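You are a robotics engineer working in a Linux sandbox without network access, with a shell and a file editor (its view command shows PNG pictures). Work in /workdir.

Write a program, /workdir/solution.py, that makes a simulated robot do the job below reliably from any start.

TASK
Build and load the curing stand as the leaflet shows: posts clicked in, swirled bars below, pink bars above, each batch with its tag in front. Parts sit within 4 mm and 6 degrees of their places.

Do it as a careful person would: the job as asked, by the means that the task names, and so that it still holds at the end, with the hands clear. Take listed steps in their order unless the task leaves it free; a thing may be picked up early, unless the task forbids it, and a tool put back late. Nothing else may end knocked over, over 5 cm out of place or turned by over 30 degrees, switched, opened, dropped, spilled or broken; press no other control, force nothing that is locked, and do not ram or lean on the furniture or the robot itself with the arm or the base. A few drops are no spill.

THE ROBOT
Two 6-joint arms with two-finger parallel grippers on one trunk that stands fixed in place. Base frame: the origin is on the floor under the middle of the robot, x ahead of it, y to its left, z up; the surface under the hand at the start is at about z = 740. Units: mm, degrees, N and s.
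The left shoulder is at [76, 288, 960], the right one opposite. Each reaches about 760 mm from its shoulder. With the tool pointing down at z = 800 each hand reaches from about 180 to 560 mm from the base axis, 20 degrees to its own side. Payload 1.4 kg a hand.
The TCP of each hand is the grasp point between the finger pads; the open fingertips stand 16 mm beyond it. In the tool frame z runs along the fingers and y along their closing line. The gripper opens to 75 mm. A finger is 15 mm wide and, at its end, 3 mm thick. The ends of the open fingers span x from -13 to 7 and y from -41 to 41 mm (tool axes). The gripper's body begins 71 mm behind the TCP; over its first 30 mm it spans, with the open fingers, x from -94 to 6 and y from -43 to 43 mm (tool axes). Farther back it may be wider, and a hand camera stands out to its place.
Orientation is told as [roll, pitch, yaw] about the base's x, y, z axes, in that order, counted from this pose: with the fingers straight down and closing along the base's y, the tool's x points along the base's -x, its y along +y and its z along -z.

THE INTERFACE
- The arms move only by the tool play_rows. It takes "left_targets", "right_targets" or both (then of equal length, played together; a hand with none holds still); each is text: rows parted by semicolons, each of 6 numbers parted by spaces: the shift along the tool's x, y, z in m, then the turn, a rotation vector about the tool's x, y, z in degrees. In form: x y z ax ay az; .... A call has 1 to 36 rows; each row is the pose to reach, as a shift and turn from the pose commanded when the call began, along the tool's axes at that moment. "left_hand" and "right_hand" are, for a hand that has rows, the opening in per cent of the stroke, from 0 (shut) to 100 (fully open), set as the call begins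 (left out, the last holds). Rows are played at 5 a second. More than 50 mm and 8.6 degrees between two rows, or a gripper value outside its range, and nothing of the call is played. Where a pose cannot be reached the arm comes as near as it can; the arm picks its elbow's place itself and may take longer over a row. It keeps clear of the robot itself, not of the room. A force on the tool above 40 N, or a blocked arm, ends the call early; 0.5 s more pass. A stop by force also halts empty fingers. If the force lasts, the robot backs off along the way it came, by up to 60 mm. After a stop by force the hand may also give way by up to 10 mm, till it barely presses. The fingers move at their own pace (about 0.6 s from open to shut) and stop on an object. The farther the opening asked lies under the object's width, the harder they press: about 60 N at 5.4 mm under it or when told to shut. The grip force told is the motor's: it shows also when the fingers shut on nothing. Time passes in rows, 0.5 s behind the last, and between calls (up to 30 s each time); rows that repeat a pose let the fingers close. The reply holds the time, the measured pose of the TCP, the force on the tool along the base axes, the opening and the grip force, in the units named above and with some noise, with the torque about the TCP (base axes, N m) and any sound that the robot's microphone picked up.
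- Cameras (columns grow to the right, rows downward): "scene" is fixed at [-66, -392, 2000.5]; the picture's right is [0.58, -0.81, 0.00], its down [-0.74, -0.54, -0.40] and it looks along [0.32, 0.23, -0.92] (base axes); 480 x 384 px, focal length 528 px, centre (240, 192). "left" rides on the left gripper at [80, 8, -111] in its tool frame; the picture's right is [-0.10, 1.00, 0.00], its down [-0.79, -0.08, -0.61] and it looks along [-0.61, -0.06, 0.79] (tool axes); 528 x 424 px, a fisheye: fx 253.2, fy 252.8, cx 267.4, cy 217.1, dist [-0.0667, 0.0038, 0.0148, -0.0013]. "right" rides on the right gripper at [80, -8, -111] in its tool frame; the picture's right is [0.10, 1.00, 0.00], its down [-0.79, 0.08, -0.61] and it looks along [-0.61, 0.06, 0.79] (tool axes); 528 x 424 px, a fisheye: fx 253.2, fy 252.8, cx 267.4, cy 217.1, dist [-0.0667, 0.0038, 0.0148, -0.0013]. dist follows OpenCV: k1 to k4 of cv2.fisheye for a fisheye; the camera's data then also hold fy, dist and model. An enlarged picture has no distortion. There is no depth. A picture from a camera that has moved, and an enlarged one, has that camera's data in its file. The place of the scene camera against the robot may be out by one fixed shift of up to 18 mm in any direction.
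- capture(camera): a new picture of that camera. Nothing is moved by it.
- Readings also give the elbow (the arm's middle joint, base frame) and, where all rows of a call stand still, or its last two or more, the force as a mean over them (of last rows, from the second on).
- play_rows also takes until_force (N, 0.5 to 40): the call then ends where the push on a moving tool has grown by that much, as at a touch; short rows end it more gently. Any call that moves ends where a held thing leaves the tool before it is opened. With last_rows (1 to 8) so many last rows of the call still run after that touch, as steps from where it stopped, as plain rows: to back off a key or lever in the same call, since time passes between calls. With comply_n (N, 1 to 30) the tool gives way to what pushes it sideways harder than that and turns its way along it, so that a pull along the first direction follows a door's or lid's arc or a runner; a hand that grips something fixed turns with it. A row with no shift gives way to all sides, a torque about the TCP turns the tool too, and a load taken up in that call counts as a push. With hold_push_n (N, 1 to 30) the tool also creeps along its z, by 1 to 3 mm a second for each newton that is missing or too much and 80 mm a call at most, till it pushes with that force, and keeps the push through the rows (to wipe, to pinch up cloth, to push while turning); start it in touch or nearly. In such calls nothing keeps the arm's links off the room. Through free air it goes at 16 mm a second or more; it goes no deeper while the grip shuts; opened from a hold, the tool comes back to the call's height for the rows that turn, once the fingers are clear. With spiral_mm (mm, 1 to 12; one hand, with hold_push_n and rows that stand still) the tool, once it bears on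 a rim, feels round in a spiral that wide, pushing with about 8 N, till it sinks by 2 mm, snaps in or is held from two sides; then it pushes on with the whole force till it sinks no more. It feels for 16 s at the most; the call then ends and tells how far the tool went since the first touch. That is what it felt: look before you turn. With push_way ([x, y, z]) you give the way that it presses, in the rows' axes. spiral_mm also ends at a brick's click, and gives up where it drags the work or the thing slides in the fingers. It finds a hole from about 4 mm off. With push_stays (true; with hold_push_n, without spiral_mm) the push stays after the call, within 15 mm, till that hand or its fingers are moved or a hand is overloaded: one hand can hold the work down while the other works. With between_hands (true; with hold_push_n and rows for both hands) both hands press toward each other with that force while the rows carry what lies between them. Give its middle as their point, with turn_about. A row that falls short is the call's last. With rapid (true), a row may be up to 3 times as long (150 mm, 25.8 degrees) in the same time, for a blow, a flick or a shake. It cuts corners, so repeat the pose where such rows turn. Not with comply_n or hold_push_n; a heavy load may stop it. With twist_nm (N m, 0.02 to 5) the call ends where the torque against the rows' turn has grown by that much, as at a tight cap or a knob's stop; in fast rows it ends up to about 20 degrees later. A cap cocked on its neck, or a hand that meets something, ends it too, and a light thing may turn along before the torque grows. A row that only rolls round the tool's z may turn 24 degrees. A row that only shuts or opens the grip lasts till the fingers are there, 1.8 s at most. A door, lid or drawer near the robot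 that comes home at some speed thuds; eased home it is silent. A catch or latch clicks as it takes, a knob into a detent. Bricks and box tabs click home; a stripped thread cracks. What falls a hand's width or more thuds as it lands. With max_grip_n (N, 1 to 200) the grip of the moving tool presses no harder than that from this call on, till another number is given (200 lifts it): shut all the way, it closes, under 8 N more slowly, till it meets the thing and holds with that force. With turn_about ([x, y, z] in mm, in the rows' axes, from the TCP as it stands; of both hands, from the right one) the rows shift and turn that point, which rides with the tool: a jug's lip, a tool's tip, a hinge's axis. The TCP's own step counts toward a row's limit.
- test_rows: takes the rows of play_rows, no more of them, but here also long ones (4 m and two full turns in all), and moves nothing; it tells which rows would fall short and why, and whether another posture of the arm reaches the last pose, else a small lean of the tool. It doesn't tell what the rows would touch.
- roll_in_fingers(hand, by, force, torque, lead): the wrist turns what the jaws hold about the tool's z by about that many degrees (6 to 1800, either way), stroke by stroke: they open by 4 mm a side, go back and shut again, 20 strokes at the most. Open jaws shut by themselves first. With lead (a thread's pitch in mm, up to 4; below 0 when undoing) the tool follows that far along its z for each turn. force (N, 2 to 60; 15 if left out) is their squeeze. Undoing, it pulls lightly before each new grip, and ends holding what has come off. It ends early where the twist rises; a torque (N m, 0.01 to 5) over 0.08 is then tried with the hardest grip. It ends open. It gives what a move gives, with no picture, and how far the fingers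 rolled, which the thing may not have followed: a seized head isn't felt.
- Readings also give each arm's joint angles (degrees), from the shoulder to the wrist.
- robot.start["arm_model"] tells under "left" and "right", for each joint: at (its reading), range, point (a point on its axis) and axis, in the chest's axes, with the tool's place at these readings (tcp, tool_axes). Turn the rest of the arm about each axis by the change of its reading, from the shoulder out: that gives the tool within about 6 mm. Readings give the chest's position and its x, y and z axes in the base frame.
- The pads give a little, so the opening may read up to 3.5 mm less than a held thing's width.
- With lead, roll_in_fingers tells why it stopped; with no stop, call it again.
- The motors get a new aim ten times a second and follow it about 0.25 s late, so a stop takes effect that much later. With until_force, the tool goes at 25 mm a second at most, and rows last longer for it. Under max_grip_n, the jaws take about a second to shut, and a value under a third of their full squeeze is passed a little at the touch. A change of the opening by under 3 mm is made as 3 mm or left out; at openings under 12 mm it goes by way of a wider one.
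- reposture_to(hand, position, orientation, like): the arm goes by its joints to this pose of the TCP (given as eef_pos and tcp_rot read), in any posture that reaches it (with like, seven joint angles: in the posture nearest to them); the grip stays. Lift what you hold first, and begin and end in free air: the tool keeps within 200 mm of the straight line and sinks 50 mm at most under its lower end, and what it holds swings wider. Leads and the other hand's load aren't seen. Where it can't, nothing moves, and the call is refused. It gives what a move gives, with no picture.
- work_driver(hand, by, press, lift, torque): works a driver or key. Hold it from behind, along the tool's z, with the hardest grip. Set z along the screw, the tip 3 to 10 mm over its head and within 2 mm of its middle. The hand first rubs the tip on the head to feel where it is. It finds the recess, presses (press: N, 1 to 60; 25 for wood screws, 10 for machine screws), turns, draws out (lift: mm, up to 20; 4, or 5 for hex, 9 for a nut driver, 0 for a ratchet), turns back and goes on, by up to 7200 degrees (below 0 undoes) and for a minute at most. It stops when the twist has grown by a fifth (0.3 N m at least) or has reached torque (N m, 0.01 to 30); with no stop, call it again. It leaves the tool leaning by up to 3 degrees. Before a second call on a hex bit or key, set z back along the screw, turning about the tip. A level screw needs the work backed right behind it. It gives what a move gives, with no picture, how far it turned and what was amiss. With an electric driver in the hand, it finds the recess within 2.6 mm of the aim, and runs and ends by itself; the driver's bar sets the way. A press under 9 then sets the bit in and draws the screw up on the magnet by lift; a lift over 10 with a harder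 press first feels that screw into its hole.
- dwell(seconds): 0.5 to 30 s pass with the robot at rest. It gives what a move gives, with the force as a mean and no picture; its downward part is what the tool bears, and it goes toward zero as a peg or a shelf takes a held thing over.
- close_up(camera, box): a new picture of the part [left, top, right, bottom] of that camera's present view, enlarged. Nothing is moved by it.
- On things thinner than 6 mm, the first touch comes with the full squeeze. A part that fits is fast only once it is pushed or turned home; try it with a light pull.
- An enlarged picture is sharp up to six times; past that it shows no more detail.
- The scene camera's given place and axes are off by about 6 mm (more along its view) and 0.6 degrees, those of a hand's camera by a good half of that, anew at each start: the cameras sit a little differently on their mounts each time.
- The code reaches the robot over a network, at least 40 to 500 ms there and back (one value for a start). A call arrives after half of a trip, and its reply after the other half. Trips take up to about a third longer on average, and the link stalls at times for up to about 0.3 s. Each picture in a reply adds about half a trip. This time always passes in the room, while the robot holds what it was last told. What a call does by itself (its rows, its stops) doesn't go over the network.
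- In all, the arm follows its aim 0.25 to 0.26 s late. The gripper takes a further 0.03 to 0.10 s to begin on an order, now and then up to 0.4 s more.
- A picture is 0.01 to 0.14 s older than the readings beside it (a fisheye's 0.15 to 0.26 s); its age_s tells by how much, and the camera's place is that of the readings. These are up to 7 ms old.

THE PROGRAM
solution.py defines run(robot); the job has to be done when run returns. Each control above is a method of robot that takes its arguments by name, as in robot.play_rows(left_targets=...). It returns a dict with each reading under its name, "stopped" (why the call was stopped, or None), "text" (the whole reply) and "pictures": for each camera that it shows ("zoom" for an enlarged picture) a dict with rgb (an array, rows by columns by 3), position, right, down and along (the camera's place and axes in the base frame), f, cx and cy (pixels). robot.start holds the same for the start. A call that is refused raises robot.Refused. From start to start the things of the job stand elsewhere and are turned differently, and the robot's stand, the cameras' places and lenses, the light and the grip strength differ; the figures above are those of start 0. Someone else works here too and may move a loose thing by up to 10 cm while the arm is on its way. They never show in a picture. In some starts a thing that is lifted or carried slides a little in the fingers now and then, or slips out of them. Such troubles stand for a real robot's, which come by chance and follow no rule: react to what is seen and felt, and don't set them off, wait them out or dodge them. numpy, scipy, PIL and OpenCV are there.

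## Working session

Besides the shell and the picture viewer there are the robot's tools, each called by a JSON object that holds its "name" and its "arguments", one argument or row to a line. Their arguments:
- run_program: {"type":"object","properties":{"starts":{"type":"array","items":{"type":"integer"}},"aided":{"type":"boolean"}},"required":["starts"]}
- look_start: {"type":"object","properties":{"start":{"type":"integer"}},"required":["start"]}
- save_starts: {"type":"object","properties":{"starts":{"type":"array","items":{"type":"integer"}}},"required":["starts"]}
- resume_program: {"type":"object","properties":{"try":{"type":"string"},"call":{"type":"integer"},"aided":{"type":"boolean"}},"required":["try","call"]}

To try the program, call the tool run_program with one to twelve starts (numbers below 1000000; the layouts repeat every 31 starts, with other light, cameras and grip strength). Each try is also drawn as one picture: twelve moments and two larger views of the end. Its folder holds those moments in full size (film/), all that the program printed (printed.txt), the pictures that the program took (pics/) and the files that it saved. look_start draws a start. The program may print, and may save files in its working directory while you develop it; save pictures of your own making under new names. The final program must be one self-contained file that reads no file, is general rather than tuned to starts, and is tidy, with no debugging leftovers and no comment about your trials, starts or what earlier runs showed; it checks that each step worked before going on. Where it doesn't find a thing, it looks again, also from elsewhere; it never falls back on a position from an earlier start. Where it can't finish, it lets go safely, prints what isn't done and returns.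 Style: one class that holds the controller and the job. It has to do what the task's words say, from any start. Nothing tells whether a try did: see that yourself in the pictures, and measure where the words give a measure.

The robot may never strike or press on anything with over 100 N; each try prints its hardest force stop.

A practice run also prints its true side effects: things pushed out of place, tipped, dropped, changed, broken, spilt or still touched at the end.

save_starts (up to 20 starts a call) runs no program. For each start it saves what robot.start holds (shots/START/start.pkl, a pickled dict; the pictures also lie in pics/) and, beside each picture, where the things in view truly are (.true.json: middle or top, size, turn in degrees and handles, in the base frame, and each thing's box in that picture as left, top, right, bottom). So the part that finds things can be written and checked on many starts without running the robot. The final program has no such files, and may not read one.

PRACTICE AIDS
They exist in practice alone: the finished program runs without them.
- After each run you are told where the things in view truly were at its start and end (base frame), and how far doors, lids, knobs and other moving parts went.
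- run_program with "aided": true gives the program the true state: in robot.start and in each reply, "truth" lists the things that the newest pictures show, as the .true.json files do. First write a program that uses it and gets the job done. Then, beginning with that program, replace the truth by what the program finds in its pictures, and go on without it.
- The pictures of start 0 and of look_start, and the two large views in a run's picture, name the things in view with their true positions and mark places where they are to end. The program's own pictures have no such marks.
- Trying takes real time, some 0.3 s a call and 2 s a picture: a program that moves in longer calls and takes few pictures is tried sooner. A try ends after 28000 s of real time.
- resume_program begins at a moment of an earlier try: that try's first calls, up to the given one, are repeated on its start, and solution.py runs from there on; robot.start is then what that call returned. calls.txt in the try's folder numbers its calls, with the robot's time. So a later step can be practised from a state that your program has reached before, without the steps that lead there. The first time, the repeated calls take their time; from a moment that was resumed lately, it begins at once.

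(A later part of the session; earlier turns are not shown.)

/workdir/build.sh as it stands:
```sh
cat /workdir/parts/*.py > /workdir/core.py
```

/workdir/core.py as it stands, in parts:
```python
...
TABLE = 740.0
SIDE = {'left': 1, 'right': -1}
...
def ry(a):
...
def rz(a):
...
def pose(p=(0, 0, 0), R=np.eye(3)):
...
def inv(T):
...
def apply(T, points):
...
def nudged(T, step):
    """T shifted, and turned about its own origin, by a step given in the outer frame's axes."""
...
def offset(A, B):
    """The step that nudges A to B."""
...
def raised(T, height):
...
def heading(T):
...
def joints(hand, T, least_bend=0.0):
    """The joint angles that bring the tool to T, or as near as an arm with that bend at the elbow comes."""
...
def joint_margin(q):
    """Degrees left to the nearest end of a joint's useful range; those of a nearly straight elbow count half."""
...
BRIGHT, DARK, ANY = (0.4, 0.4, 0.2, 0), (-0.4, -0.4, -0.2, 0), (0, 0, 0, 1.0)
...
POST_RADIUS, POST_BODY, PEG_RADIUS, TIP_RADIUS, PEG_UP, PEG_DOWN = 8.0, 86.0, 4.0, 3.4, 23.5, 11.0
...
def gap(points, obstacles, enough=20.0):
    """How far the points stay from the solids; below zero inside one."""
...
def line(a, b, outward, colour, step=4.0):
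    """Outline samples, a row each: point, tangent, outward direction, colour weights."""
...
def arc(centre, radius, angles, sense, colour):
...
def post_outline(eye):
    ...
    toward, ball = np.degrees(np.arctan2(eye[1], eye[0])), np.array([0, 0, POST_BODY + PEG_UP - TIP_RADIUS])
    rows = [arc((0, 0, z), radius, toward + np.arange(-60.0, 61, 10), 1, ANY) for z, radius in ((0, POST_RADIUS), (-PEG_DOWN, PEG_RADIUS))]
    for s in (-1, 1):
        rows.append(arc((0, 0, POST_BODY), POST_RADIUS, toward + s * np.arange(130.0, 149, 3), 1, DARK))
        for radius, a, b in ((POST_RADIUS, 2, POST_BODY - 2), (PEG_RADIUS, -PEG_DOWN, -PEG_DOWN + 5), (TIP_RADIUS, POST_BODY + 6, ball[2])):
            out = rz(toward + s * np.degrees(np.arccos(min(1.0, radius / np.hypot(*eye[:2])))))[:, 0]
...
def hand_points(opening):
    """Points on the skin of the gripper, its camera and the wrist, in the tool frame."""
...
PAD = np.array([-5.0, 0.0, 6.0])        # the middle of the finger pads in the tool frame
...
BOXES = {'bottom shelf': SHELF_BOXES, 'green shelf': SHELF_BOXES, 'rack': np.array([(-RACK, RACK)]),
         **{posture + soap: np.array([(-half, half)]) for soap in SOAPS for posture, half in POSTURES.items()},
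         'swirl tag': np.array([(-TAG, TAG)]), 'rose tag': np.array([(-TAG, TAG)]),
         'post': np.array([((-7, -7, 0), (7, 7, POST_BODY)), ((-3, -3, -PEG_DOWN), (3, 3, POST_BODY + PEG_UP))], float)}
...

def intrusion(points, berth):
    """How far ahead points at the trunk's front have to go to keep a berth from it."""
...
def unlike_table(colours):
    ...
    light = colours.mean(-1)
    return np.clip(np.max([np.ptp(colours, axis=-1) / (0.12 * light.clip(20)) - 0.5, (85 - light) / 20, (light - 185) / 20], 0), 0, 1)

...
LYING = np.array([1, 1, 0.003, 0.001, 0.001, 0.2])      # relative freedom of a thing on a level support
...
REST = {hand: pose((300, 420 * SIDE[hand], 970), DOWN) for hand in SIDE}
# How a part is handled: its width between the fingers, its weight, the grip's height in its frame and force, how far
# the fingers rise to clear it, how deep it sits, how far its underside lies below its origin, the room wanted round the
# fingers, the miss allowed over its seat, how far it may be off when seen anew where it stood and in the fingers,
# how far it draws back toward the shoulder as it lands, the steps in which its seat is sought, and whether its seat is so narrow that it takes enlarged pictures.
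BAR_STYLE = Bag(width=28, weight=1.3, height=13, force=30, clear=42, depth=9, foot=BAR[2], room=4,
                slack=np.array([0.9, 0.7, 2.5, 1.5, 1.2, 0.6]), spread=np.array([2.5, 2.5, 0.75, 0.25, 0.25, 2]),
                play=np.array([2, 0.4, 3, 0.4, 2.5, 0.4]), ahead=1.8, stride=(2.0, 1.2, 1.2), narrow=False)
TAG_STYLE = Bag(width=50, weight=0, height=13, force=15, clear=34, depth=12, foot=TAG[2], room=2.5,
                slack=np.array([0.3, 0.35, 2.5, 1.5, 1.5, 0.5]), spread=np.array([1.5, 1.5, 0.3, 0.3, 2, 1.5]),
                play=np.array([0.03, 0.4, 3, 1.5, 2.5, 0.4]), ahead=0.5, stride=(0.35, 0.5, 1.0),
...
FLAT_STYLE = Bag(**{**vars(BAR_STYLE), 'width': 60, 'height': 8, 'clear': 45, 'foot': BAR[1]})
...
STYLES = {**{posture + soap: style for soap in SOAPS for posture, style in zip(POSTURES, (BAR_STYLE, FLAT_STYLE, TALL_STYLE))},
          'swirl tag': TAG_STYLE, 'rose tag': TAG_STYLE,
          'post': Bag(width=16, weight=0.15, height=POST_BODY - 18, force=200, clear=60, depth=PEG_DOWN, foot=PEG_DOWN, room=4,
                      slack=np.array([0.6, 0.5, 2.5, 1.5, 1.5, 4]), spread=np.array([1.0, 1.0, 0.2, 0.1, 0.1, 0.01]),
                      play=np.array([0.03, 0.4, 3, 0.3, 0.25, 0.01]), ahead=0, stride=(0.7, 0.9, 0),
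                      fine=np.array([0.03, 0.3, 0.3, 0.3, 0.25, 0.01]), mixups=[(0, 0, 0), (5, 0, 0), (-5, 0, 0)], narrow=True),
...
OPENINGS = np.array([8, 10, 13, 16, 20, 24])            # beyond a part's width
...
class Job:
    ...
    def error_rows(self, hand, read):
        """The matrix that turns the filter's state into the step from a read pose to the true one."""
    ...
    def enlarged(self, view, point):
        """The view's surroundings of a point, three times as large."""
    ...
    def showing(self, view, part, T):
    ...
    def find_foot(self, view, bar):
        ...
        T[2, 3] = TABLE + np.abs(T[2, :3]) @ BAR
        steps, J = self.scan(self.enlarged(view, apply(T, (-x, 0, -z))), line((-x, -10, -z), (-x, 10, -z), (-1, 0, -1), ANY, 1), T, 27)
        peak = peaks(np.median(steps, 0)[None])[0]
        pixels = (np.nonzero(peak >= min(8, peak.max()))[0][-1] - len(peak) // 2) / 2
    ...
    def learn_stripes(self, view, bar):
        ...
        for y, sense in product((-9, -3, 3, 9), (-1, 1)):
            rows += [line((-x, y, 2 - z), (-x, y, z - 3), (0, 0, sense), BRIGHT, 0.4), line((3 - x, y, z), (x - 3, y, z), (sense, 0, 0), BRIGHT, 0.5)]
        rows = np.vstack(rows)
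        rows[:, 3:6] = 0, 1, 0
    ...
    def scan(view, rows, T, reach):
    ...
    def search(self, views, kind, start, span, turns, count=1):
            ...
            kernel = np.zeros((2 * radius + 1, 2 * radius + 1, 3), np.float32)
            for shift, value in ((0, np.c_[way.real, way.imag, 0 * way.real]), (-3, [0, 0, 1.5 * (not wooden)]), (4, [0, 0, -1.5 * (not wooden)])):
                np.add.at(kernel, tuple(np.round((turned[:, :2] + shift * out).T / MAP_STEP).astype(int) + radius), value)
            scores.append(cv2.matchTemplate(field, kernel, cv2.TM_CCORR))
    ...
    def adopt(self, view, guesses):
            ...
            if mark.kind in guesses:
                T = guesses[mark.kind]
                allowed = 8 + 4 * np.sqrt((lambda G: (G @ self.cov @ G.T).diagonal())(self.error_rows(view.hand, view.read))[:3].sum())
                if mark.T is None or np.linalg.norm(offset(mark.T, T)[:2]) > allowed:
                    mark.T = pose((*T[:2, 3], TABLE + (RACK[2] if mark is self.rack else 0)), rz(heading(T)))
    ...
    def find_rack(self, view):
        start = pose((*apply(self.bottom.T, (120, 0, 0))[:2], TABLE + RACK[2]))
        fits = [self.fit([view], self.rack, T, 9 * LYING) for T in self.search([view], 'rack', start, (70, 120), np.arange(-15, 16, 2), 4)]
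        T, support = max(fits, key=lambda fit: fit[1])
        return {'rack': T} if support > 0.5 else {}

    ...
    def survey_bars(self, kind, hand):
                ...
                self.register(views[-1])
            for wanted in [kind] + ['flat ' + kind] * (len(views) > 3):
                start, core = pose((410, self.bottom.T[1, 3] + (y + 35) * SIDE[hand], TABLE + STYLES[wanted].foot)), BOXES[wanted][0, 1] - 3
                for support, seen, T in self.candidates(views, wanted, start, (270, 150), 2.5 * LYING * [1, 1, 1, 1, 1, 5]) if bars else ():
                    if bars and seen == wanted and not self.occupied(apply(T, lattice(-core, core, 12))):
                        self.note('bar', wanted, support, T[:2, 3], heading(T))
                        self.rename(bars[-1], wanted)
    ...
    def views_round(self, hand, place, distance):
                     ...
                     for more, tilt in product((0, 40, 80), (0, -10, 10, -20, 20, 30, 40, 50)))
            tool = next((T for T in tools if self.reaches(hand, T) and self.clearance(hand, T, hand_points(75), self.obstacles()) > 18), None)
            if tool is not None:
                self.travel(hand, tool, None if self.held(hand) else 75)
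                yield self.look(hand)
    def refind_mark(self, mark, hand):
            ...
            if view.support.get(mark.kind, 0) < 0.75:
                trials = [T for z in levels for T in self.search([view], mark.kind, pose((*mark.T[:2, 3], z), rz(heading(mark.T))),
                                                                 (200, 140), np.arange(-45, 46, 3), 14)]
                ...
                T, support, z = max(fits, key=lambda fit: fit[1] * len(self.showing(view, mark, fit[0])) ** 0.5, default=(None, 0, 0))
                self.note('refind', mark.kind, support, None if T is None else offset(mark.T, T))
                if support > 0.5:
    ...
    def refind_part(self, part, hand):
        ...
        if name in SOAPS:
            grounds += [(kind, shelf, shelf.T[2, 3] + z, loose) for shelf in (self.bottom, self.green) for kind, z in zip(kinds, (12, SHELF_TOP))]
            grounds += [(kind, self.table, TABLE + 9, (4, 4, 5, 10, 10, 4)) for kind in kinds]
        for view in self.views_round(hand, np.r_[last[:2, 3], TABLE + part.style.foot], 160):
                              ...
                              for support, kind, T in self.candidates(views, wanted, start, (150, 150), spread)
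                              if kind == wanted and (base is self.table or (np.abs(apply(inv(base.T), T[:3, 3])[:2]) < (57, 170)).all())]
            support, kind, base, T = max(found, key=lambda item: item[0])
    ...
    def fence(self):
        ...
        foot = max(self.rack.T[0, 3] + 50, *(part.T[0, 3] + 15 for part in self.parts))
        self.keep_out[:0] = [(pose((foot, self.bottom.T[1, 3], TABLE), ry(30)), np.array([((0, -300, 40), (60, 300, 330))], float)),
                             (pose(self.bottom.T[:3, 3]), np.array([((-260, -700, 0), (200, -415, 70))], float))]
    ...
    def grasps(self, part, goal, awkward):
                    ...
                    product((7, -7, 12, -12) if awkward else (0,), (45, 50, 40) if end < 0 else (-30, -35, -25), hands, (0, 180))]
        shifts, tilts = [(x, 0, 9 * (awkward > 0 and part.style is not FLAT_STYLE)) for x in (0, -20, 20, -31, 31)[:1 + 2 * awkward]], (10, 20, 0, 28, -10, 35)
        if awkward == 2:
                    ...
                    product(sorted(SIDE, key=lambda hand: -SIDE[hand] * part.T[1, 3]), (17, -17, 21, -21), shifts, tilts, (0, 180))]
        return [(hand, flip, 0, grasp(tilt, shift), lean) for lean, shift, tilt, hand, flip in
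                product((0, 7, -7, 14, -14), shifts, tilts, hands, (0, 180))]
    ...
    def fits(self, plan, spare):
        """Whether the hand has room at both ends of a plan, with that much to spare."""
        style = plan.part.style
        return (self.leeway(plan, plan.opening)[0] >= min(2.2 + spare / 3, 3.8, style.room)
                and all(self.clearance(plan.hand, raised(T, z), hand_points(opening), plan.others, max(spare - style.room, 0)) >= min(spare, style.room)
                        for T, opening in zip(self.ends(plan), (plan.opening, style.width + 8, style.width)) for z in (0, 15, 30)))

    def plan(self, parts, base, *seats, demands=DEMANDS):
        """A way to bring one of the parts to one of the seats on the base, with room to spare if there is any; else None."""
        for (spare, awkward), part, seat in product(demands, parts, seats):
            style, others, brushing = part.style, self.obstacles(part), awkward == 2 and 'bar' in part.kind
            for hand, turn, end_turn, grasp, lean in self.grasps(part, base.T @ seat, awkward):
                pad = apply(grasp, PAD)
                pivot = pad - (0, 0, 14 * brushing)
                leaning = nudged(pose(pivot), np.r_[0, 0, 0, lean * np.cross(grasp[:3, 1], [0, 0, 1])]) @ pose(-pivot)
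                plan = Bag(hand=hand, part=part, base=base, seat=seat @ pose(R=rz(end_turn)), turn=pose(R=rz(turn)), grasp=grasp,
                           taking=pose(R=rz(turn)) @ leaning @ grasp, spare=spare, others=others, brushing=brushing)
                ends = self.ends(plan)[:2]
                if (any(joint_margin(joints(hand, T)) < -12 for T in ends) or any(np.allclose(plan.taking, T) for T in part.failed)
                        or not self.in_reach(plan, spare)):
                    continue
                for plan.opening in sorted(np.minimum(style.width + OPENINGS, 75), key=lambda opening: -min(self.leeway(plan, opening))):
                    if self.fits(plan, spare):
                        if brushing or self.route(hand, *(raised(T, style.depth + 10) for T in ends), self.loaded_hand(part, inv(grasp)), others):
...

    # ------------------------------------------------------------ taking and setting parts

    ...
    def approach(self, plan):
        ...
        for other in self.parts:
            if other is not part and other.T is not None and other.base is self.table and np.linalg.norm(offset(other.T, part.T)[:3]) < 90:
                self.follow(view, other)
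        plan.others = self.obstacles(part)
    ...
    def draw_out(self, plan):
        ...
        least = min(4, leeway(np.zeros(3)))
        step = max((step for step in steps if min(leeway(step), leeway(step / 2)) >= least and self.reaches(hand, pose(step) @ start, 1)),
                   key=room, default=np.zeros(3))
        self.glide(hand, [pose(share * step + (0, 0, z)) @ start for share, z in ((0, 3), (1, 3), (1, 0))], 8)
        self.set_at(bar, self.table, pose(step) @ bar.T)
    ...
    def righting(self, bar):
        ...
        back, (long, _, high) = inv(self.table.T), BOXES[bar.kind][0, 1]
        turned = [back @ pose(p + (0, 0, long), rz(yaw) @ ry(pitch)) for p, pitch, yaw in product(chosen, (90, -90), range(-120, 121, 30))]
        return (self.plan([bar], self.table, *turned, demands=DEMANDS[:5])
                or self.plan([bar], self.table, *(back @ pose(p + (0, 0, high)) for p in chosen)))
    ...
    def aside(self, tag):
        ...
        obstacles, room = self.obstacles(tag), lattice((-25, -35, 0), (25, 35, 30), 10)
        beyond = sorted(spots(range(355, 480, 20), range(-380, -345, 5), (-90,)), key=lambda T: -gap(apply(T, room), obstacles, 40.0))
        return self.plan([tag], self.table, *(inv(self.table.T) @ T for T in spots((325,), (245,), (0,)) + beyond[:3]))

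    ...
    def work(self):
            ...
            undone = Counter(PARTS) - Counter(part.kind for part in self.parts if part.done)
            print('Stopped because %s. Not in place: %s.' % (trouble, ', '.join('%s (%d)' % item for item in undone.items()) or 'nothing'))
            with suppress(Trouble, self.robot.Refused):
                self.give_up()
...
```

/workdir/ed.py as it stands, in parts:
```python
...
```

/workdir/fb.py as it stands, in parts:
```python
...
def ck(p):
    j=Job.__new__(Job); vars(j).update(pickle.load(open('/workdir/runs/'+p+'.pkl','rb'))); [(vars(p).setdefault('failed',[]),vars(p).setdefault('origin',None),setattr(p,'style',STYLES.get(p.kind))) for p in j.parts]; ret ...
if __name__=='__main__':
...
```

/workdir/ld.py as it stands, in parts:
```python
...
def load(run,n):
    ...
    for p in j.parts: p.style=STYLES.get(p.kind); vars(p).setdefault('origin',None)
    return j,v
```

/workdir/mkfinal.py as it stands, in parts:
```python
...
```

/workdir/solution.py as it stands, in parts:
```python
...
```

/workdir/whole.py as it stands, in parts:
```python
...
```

```bash
cd /workdir && cat > e30.py <<'EOF'
from ed import *
sub(B,'''    rows = [arc((0, 0, z), radius, toward + np.arange(-60.0, 61, 10), 1, ANY) for z, radius in ((0, POST_RADIUS), (-PEG_DOWN, PEG_RADIUS))]
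''','''    front = toward + np.arange(-60.0, 61, 10)
    rows = [arc((0, 0, 0), POST_RADIUS, front, 1, ANY), arc((0, 0, -PEG_DOWN), PEG_RADIUS, front, 1, ANY)]
    sides = (POST_RADIUS, 2, POST_BODY - 2), (PEG_RADIUS, -PEG_DOWN, -PEG_DOWN + 5), (TIP_RADIUS, POST_BODY + 6, ball[2])
''')
sub(B,"in ((POST_RADIUS, 2, POST_BODY - 2), (PEG_RADIUS, -PEG_DOWN, -PEG_DOWN + 5), (TIP_RADIUS, POST_BODY + 6, ball[2])):","in sides:")
sub(B,'''    return np.clip(np.max([np.ptp(colours, axis=-1) / (0.12 * light.clip(20)) - 0.5, (85 - light) / 20, (light - 185) / 20], 0), 0, 1)''',
'''    coloured = np.ptp(colours, axis=-1) / (0.12 * light.clip(20)) - 0.5
    return np.clip(np.max([coloured, (85 - light) / 20, (light - 185) / 20], 0), 0, 1)''')
between(C,'''# How a part is handled''','''BAR_STYLE = ''','''# How a part is handled:
#   width, weight, foot     its width between the fingers, its weight, how far its underside lies below its origin
#   height, force           where in its frame it is gripped, and how hard
#   clear, depth, room      how far the fingers rise to clear it, how deep it sits, the room wanted round the fingers
#   slack                   the miss allowed over its seat
#   spread, play            how far it may be off when seen anew where it stood, and in the fingers
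#   ahead, stride           how far it draws back toward the shoulder as it lands; the steps in which its seat is sought
#   narrow                  whether its seat takes enlarged pictures; in these it may be off by fine, or by one of the mixups
''')
sub(C,'''        steps, J = self.scan(self.enlarged(view, apply(T, (-x, 0, -z))), line((-x, -10, -z), (-x, 10, -z), (-1, 0, -1), ANY, 1), T, 27)
''','''        edge = line((-x, -10, -z), (-x, 10, -z), (-1, 0, -1), ANY, 1)
        steps, J = self.scan(self.enlarged(view, apply(T, (-x, 0, -z))), edge, T, 27)
''')
sub(C,'''BRIGHT, 0.4), line((3 - x''','''BRIGHT, 0.4),
                     line((3 - x''')
sub(C,'''            for shift, value in ((0, np.c_[way.real, way.imag, 0 * way.real]), (-3, [0, 0, 1.5 * (not wooden)]), (4, [0, 0, -1.5 * (not wooden)])):
''','''            filled = np.array([0, 0, 0 if wooden else 1.5])
            for shift, value in ((0, np.c_[way.real, way.imag, 0 * way.real]), (-3, filled), (4, -filled)):
''')
sub(C,'''                T = guesses[mark.kind]
                allowed = 8 + 4 * np.sqrt((lambda G: (G @ self.cov @ G.T).diagonal())(self.error_rows(view.hand, view.read))[:3].sum())
''','''                T, G = guesses[mark.kind], self.error_rows(view.hand, view.read)[:3]
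                allowed = 8 + 4 * np.sqrt(np.trace(G @ self.cov @ G.T))
''')
sub(C,'''        fits = [self.fit([view], self.rack, T, 9 * LYING) for T in self.search([view], 'rack', start, (70, 120), np.arange(-15, 16, 2), 4)]
        T, support = max(fits, key=lambda fit: fit[1])
''','''        trials = self.search([view], 'rack', start, (70, 120), np.arange(-15, 16, 2), 4)
        T, support = max((self.fit([view], self.rack, T, 9 * LYING) for T in trials), key=lambda fit: fit[1])
''')
between(E,'''            for wanted in [kind] + ['flat ' + kind]''','''                    if bars and seen == wanted''','''            for wanted in [kind] + ['flat ' + kind] * (len(views) > 3):
                start = pose((410, self.bottom.T[1, 3] + (y + 35) * SIDE[hand], TABLE + STYLES[wanted].foot))
                core, spread = BOXES[wanted][0, 1] - 3, 2.5 * LYING * [1, 1, 1, 1, 1, 5]
                for support, seen, T in self.candidates(views, wanted, start, (270, 150), spread) if bars else ():
''')
sub(E,'''            tool = next((T for T in tools if self.reaches(hand, T) and self.clearance(hand, T, hand_points(75), self.obstacles()) > 18), None)
''','''            tool = next((T for T in tools if self.reaches(hand, T)
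                         and self.clearance(hand, T, hand_points(75), self.obstacles()) > 18), None)
''')
between(E,'''                trials = [T for z in levels''','''                self.note('refind', mark.kind''','''                starts = [pose((*mark.T[:2, 3], z), rz(heading(mark.T))) for z in levels]
                trials = [T for start in starts
                          for T in self.search([view], mark.kind, start, (200, 140), np.arange(-45, 46, 3), 14)]
                fits = [(*self.fit([view], mark, T, [4, 4, 3, 1.5, 1.5, 1.5]), T[2, 3]) for T in trials
                        if np.linalg.norm(others - T[:3, 3], axis=1).min() > 70]
                T, support, z = max(fits, key=lambda fit: fit[1] * len(self.showing(view, mark, fit[0])) ** 0.5,
                                    default=(None, 0, 0))
''')
sub(E,'''shelf.T[2, 3] + z, loose) for shelf in (self.bottom, self.green) for kind''','''shelf.T[2, 3] + z, loose)
                        for shelf in (self.bottom, self.green) for kind''')
sub(E,'''if kind == wanted and (base is self.table or (np.abs(apply(inv(base.T), T[:3, 3])[:2]) < (57, 170)).all())]''','''if kind == wanted and (base is self.table or over_shelf(base.T, T))]''')
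sub(B,'''def intrusion(points, berth):''','''def over_shelf(shelf, T):
    return (np.abs(apply(inv(shelf), T[:3, 3])[:2]) < (57, 170)).all()


def intrusion(points, berth):''')
between(E,'''        self.keep_out[:0] = ''',None,'''        leaflet = pose((foot, self.bottom.T[1, 3], TABLE), ry(30)), np.array([((0, -300, 40), (60, 300, 330))], float)
        next_door = pose(self.bottom.T[:3, 3]), np.array([((-260, -700, 0), (200, -415, 70))], float)
        self.keep_out[:0] = [leaflet, next_door]

''')
between(F,'''        shifts, tilts = [(x, 0, 9''','''        return [(hand, flip, 0, grasp(tilt, shift), lean) for lean, shift''','''        higher = 9 if awkward and part.style is not FLAT_STYLE else 0
        shifts, tilts = [(x, 0, higher) for x in (0, -20, 20, -31, 31)[:1 + 2 * awkward]], (10, 20, 0, 28, -10, 35)
        if awkward == 2:
            hands.sort(key=lambda hand: -SIDE[hand] * part.T[1, 3])
            return [(hand, flip, 0, grasp(tilt, shift), lean) for hand, lean, shift, tilt, flip in
                    product(hands, (17, -17, 21, -21), shifts, tilts, (0, 180))]
''')
between(F,'''        style = plan.part.style
        return (self.leeway(plan, plan.opening)[0]''','''    def plan(self''','''        style = plan.part.style
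        openings, berth = (plan.opening, style.width + 8, style.width), max(spare - style.room, 0)
        rooms = (self.clearance(plan.hand, raised(T, z), hand_points(opening), plan.others, berth)
                 for T, opening in zip(self.ends(plan), openings) for z in (0, 15, 30))
        return (self.leeway(plan, plan.opening)[0] >= min(2.2 + spare / 3, 3.8, style.room)
                and all(room >= min(spare, style.room) for room in rooms))

    def feasible(self, plan):
        """Whether a plan can be carried out; it is given the opening that leaves the fingers most leeway."""
        part, ends = plan.part, self.ends(plan)[:2]
        if (any(joint_margin(joints(plan.hand, T)) < -12 for T in ends)
                or any(np.allclose(plan.taking, T) for T in part.failed) or not self.in_reach(plan, plan.spare)):
            return False
        for plan.opening in sorted(np.minimum(part.style.width + OPENINGS, 75), key=lambda wide: -min(self.leeway(plan, wide))):
            if self.fits(plan, plan.spare):
                start, goal = (raised(T, part.style.depth + 10) for T in ends)
                carried = self.loaded_hand(part, inv(plan.grasp))
                return plan.brushing or self.route(plan.hand, start, goal, carried, plan.others) is not None
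        return False

''')
between(F,'''            style, others, brushing = part.style''','''    # ------------------------------------------------------------ taking and setting''','''            others, brushing = self.obstacles(part), awkward == 2 and 'bar' in part.kind
            for hand, turn, end_turn, grasp, lean in self.grasps(part, base.T @ seat, awkward):
                pivot = apply(grasp, PAD) - (0, 0, 14 * brushing)
                leaning = nudged(pose(pivot), np.r_[0, 0, 0, lean * np.cross(grasp[:3, 1], [0, 0, 1])]) @ pose(-pivot)
                plan = Bag(hand=hand, part=part, base=base, seat=seat @ pose(R=rz(end_turn)), turn=pose(R=rz(turn)), grasp=grasp,
                           taking=pose(R=rz(turn)) @ leaning @ grasp, spare=spare, others=others, brushing=brushing)
                if self.feasible(plan):
                    self.note('plan', part.kind, part.number, hand, 'turn', turn, end_turn, 'tilt', np.degrees(np.arcsin(grasp[:3, 2] @ np.cross(grasp[:3, 1], [0, 0, 1]))), 'lean', lean, 'at', pivot, 'open', plan.opening, 'spare', spare, self.leeway(plan, plan.opening), 'J3', self.posture(hand, raised(self.ends(plan)[0], part.style.clear))[2])
                    return plan
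        return None

''')
sub(F,'''            if other is not part and other.T is not None and other.base is self.table and np.linalg.norm(offset(other.T, part.T)[:3]) < 90:
''','''            if (other is not part and other.T is not None and other.base is self.table
                    and np.linalg.norm(offset(other.T, part.T)[:3]) < 90):
''')
sub(F,'''        step = max((step for step in steps if min(leeway(step), leeway(step / 2)) >= least and self.reaches(hand, pose(step) @ start, 1)),
                   key=room, default=np.zeros(3))
''','''        free = [s for s in steps if min(leeway(s), leeway(s / 2)) >= least and self.reaches(hand, pose(s) @ start, 1)]
        step = max(free, key=room, default=np.zeros(3))
''')
sub(F,'''rz(yaw) @ ry(pitch)) for p, pitch, yaw in''','''rz(yaw) @ ry(pitch))
                  for p, pitch, yaw in''')
sub(F,'''        beyond = sorted(spots(range(355, 480, 20), range(-380, -345, 5), (-90,)), key=lambda T: -gap(apply(T, room), obstacles, 40.0))
''','''        beyond = spots(range(355, 480, 20), range(-380, -345, 5), (-90,))
        beyond.sort(key=lambda T: -gap(apply(T, room), obstacles, 40.0))
''')
sub(F,'''            print('Stopped because %s. Not in place: %s.' % (trouble, ', '.join('%s (%d)' % item for item in undone.items()) or 'nothing'))
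''','''            listed = ', '.join('%s (%d)' % item for item in undone.items()) or 'nothing'
            print('Stopped because %s. Not in place: %s.' % (trouble, listed))
''')
EOF
python3 e30.py && sh build.sh && python3 mkfinal.py && cat dryck.py | head -30 && python3 dryck.py 051_start142 2>&1 | tail -25 | cut -c1-160; python3 tflat.py 049_start133:615 | cut -c1-200
```

```text
1923 lines; longer than 130: []
"""planner dry run from the first checkpoint of real runs"""
import glob,sys,time
from fb import *
def go(run):
    f=sorted(glob.glob('/workdir/runs/%s/ck*_swirled_bar.pkl'%run))[0]; j=ck(f[14:-4]); out=[]; last=[]
    for p in j.parts: p.style=STYLES.get(p.kind); vars(p).setdefault('origin',None)
    j.note=lambda *w: last.append(w)
    def transfer(planner):
        pl=planner()
        if pl is None: out.append('NONE'); raise KeyError
        w=last[-1]; lee=w[17]
        out.append('%s%s%s t%.0f l%d o%d s%g %.0f/%.0f J%.0f'%(pl.part.kind[0].upper() if 'tag' in pl.part.kind else pl.part.kind[:2],'' ,pl.hand[0],w[8],w[10],w[14],w[16],lee[0],lee[1],w[19]) if w[16]<8 or w[19]<45 or min(lee)<5.5 or len(sys.argv)==2 else '.')
        j.set_in(pl.part,pl.base,pl.seat); pl.part.done=pl.base is not j.table
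    j.transfer=transfer; j.rest=lambda:None; t=time.time()
    try: j.build()
    except KeyError: pass
    print(run[4:],int(run.split('start')[1])%31,'(%.0fs)'%(time.time()-t),' | '.join(out).replace('. | ','.'),flush=True)
for r in sys.argv[1:]: go(r)
start142 18 (5s) swr t20 l0 o52 s8 12/12 J61 | swr t28 l0 o52 s8 12/16 J53 | swl t28 l0 o44 s8 8/9 J106 | swl t20 l0 o48 s8 10/8 J87 | swl t10 l0 o52 s8 12/20 J
049_start133 [618, 620, 622, 624, 626]
   refound flat pink bar 0.8 [ 481.95 -258.65  875.78] 6.46 [('pink bar', 0.0), ('pink bar', 0.09), ('flat pink bar', 0.8), ('flat pink bar', 0.8)]
   16s
   plan flat pink bar 13 right turn 0 0 tilt 45.0 lean 0 at [-21.5   0.    8. ] open 75 spare 8 (np.float64(5.6899572622268195), np.float64(6.040790595345246)) J3 125.9
   to [ 450.   -309.83  781.5 ] q [  8.16   5.75 132.09  -5.49  -5.14   4.93] [-22.95  57.08  79.69  63.27  39.81 -57.1 ] False 0s
   plan tall pink bar 13 right turn 0 0 tilt 0.0 lean 17 at [ 0.  0. 19.] open 38 spare 0.5 (np.float64(3.0003035444065986), np.float64(1.3428360868042866)) J3 75.52
   to [ 450.   -309.83  781.5 ] q [-8.25 45.19 80.41 56.23 16.19 10.98] [-8.25 45.19 80.41 56.23 16.19 10.98] True 18s
```

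```bash
cd /workdir && sed -i "s/^    return j,v/    j.keep_out.sort(key=lambda k: k[1][0,1,2]==TABLE-1)\n    return j,v/" ld.py && sed -i "s/for p in j.parts\]; return j/for p in j.parts]; j.keep_out.sort(key=lambda k: k[1][0,1,2]==TABLE-1); return j/" fb.py && python3 tflat.py 049_start133:615 | cut -c1-200 | tail -4; python3 -c "
import final; print('ok')"; cp final.py solution.py
```

```text
   plan flat pink bar 13 right turn 0 0 tilt 45.0 lean 0 at [-21.5   0.    8. ] open 75 spare 8 (np.float64(5.6899572622268195), np.float64(6.040790595345246)) J3 125.9
   to [ 300.   -309.83  781.5 ] q [  8.16   5.75 132.09  -5.49  -5.14   4.93] [-41.95  24.99 144.81  20.82  42.96 -71.33] False 0s
   plan tall pink bar 13 right turn 0 0 tilt -30.0 lean 0 at [10.  0. 24.] open 52 spare 8 (np.float64(11.999999999999709), np.float64(19.465622834576067)) J3 96.47
   to [ 300.   -309.83  770.  ] q [-11.76  42.94  98.92  66.18   8.29 -13.82] [  37.62   23.05  147.74   20.38  -60.14 -101.73] False 0s
ok
```

{"name": "run_program", "arguments": {
  "starts": [163,164]
}}

```text
start 163: the program ran to its end; ended at 1310 s after 710 calls; force stops 0; side effects: none; picture: runs/057_start163/film.png
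truly, at the start (base frame, mm): bottom slatted shelf middle [422.0, 80.0, 748.0], turned -91.0 degrees; green-ended shelf middle [240.0, 82.0, 748.0], turned -91.0 degrees; swirled soap bar middle [210.0, 319.0, 770.0], turned -78.0 degrees; swirled soap bar middle [266.0, 348.0, 770.0], turned -87.0 degrees; swirled soap bar middle [322.0, 323.0, 770.0], turned -83.0 degrees; swirled soap bar middle [401.0, 369.0, 770.0], turned -88.0 degrees; swirled soap bar middle [450.0, 326.0, 770.0], turned -86.0 degrees; swirled soap bar middle [525.0, 343.0, 770.0], turned -100.0 degrees; batch tag middle [558.0, 203.0, 764.0], turned -96.0 degrees; rose clay soap bar middle [207.0, -153.0, 770.0], turned -101.0 degrees; rose clay soap bar middle [263.0, -180.0, 770.0], turned -90.0 degrees; rose clay soap bar middle [327.0, -212.0, 770.0], turned -100.0 degrees; rose clay soap bar middle [396.0, -187.0, 770.0], turned -91.0 degrees; rose clay soap bar middle [457.0, -193.0, 770.0], turned -86.0 degrees; rose clay soap bar middle [529.0, -164.0, 770.0], turned -56.0 degrees; batch tag middle [530.0, -65.0, 764.0], turned -96.0 degrees
truly, at the end (base frame, mm): bottom slatted shelf middle [422.0, 80.0, 748.0], turned -91.0 degrees; green-ended shelf middle [422.0, 80.0, 851.0], turned -91.0 degrees; swirled soap bar middle [429.0, 7.0, 778.0], turned 179.0 degrees; swirled soap bar middle [427.0, -42.0, 778.0], turned -1.0 degrees; swirled soap bar middle [429.0, 55.0, 778.0], turned -2.0 degrees; swirled soap bar middle [429.0, 103.0, 778.0], turned -2.0 degrees; swirled soap bar middle [432.0, 150.0, 778.0], turned -2.0 degrees; swirled soap bar middle [432.0, 200.0, 778.0], turned 179.0 degrees; batch tag middle [365.0, 82.0, 763.0], turned -92.0 degrees; rose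 clay soap bar middle [431.0, 104.0, 880.0], turned -1.0 degrees; rose clay soap bar middle [433.0, 200.0, 880.0], turned -1.0 degrees; rose clay soap bar middle [432.0, 153.0, 880.0], turned -1.0 degrees; rose clay soap bar middle [432.0, 56.0, 880.0], turned 179.0 degrees; rose clay soap bar middle [430.0, 8.0, 880.0], turned 179.0 degrees; rose clay soap bar middle [428.0, -39.0, 880.0], turned -1.0 degrees; batch tag middle [366.0, 81.0, 865.0], turned -91.0 degrees
The stand is built and loaded.

start 164: the program ran to its end; ended at 1491 s after 840 calls; force stops 0; side effects: none; picture: runs/057_start164/film.png
truly, at the start (base frame, mm): bottom slatted shelf middle [470.0, -122.0, 748.0], turned -89.0 degrees; green-ended shelf middle [285.0, -132.0, 748.0], turned -89.0 degrees; swirled soap bar middle [267.0, 124.0, 770.0], turned -101.0 degrees; swirled soap bar middle [330.0, 137.0, 770.0], turned -82.0 degrees; swirled soap bar middle [380.0, 111.0, 770.0], turned -92.0 degrees; swirled soap bar middle [434.0, 165.0, 770.0], turned -90.0 degrees; swirled soap bar middle [492.0, 130.0, 770.0], turned -103.0 degrees; swirled soap bar middle [590.0, 153.0, 770.0], turned -91.0 degrees; batch tag middle [607.0, 32.0, 764.0], turned -96.0 degrees; rose clay soap bar middle [246.0, -363.0, 770.0], turned -98.0 degrees; rose clay soap bar middle [323.0, -402.0, 770.0], turned -77.0 degrees; rose clay soap bar middle [386.0, -363.0, 770.0], turned -96.0 degrees; rose clay soap bar middle [451.0, -382.0, 770.0], turned -92.0 degrees; rose clay soap bar middle [511.0, -398.0, 770.0], turned -89.0 degrees; rose clay soap bar middle [626.0, -367.0, 770.0], turned -107.0 degrees; batch tag middle [578.0, -237.0, 764.0], turned -96.0 degrees
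truly, at the end (base frame, mm): bottom slatted shelf middle [467.0, -121.0, 748.0], turned -88.0 degrees; green-ended shelf middle [467.0, -120.0, 851.0], turned -88.0 degrees; swirled soap bar middle [480.0, -240.0, 778.0], turned -178.0 degrees; swirled soap bar middle [479.0, -192.0, 778.0], turned -178.0 degrees; swirled soap bar middle [478.0, -146.0, 778.0], turned -178.0 degrees; swirled soap bar middle [473.0, -96.0, 778.0], turned 2.0 degrees; swirled soap bar middle [472.0, -49.0, 778.0], turned -178.0 degrees; swirled soap bar middle [473.0, -2.0, 778.0], turned 1.0 degrees; batch tag middle [410.0, -122.0, 763.0], turned -89.0 degrees; rose clay soap bar middle [471.0, 0.0, 880.0], turned 2.0 degrees; rose clay soap bar middle [473.0, -47.0, 880.0], turned 2.0 degrees; rose clay soap bar middle [473.0, -95.0, 880.0], turned 2.0 degrees; rose clay soap bar middle [477.0, -144.0, 880.0], turned 2.0 degrees; rose clay soap bar middle [478.0, -192.0, 880.0], turned -178.0 degrees; rose clay soap bar middle [479.0, -240.0, 880.0], turned 2.0 degrees; batch tag middle [410.0, -122.0, 865.0], turned -88.0 degrees
The stand is built and loaded.
```

```bash
cd /workdir && cp final.py final_057.py && cp whole.py solution.py
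```

```text
(no output)
```

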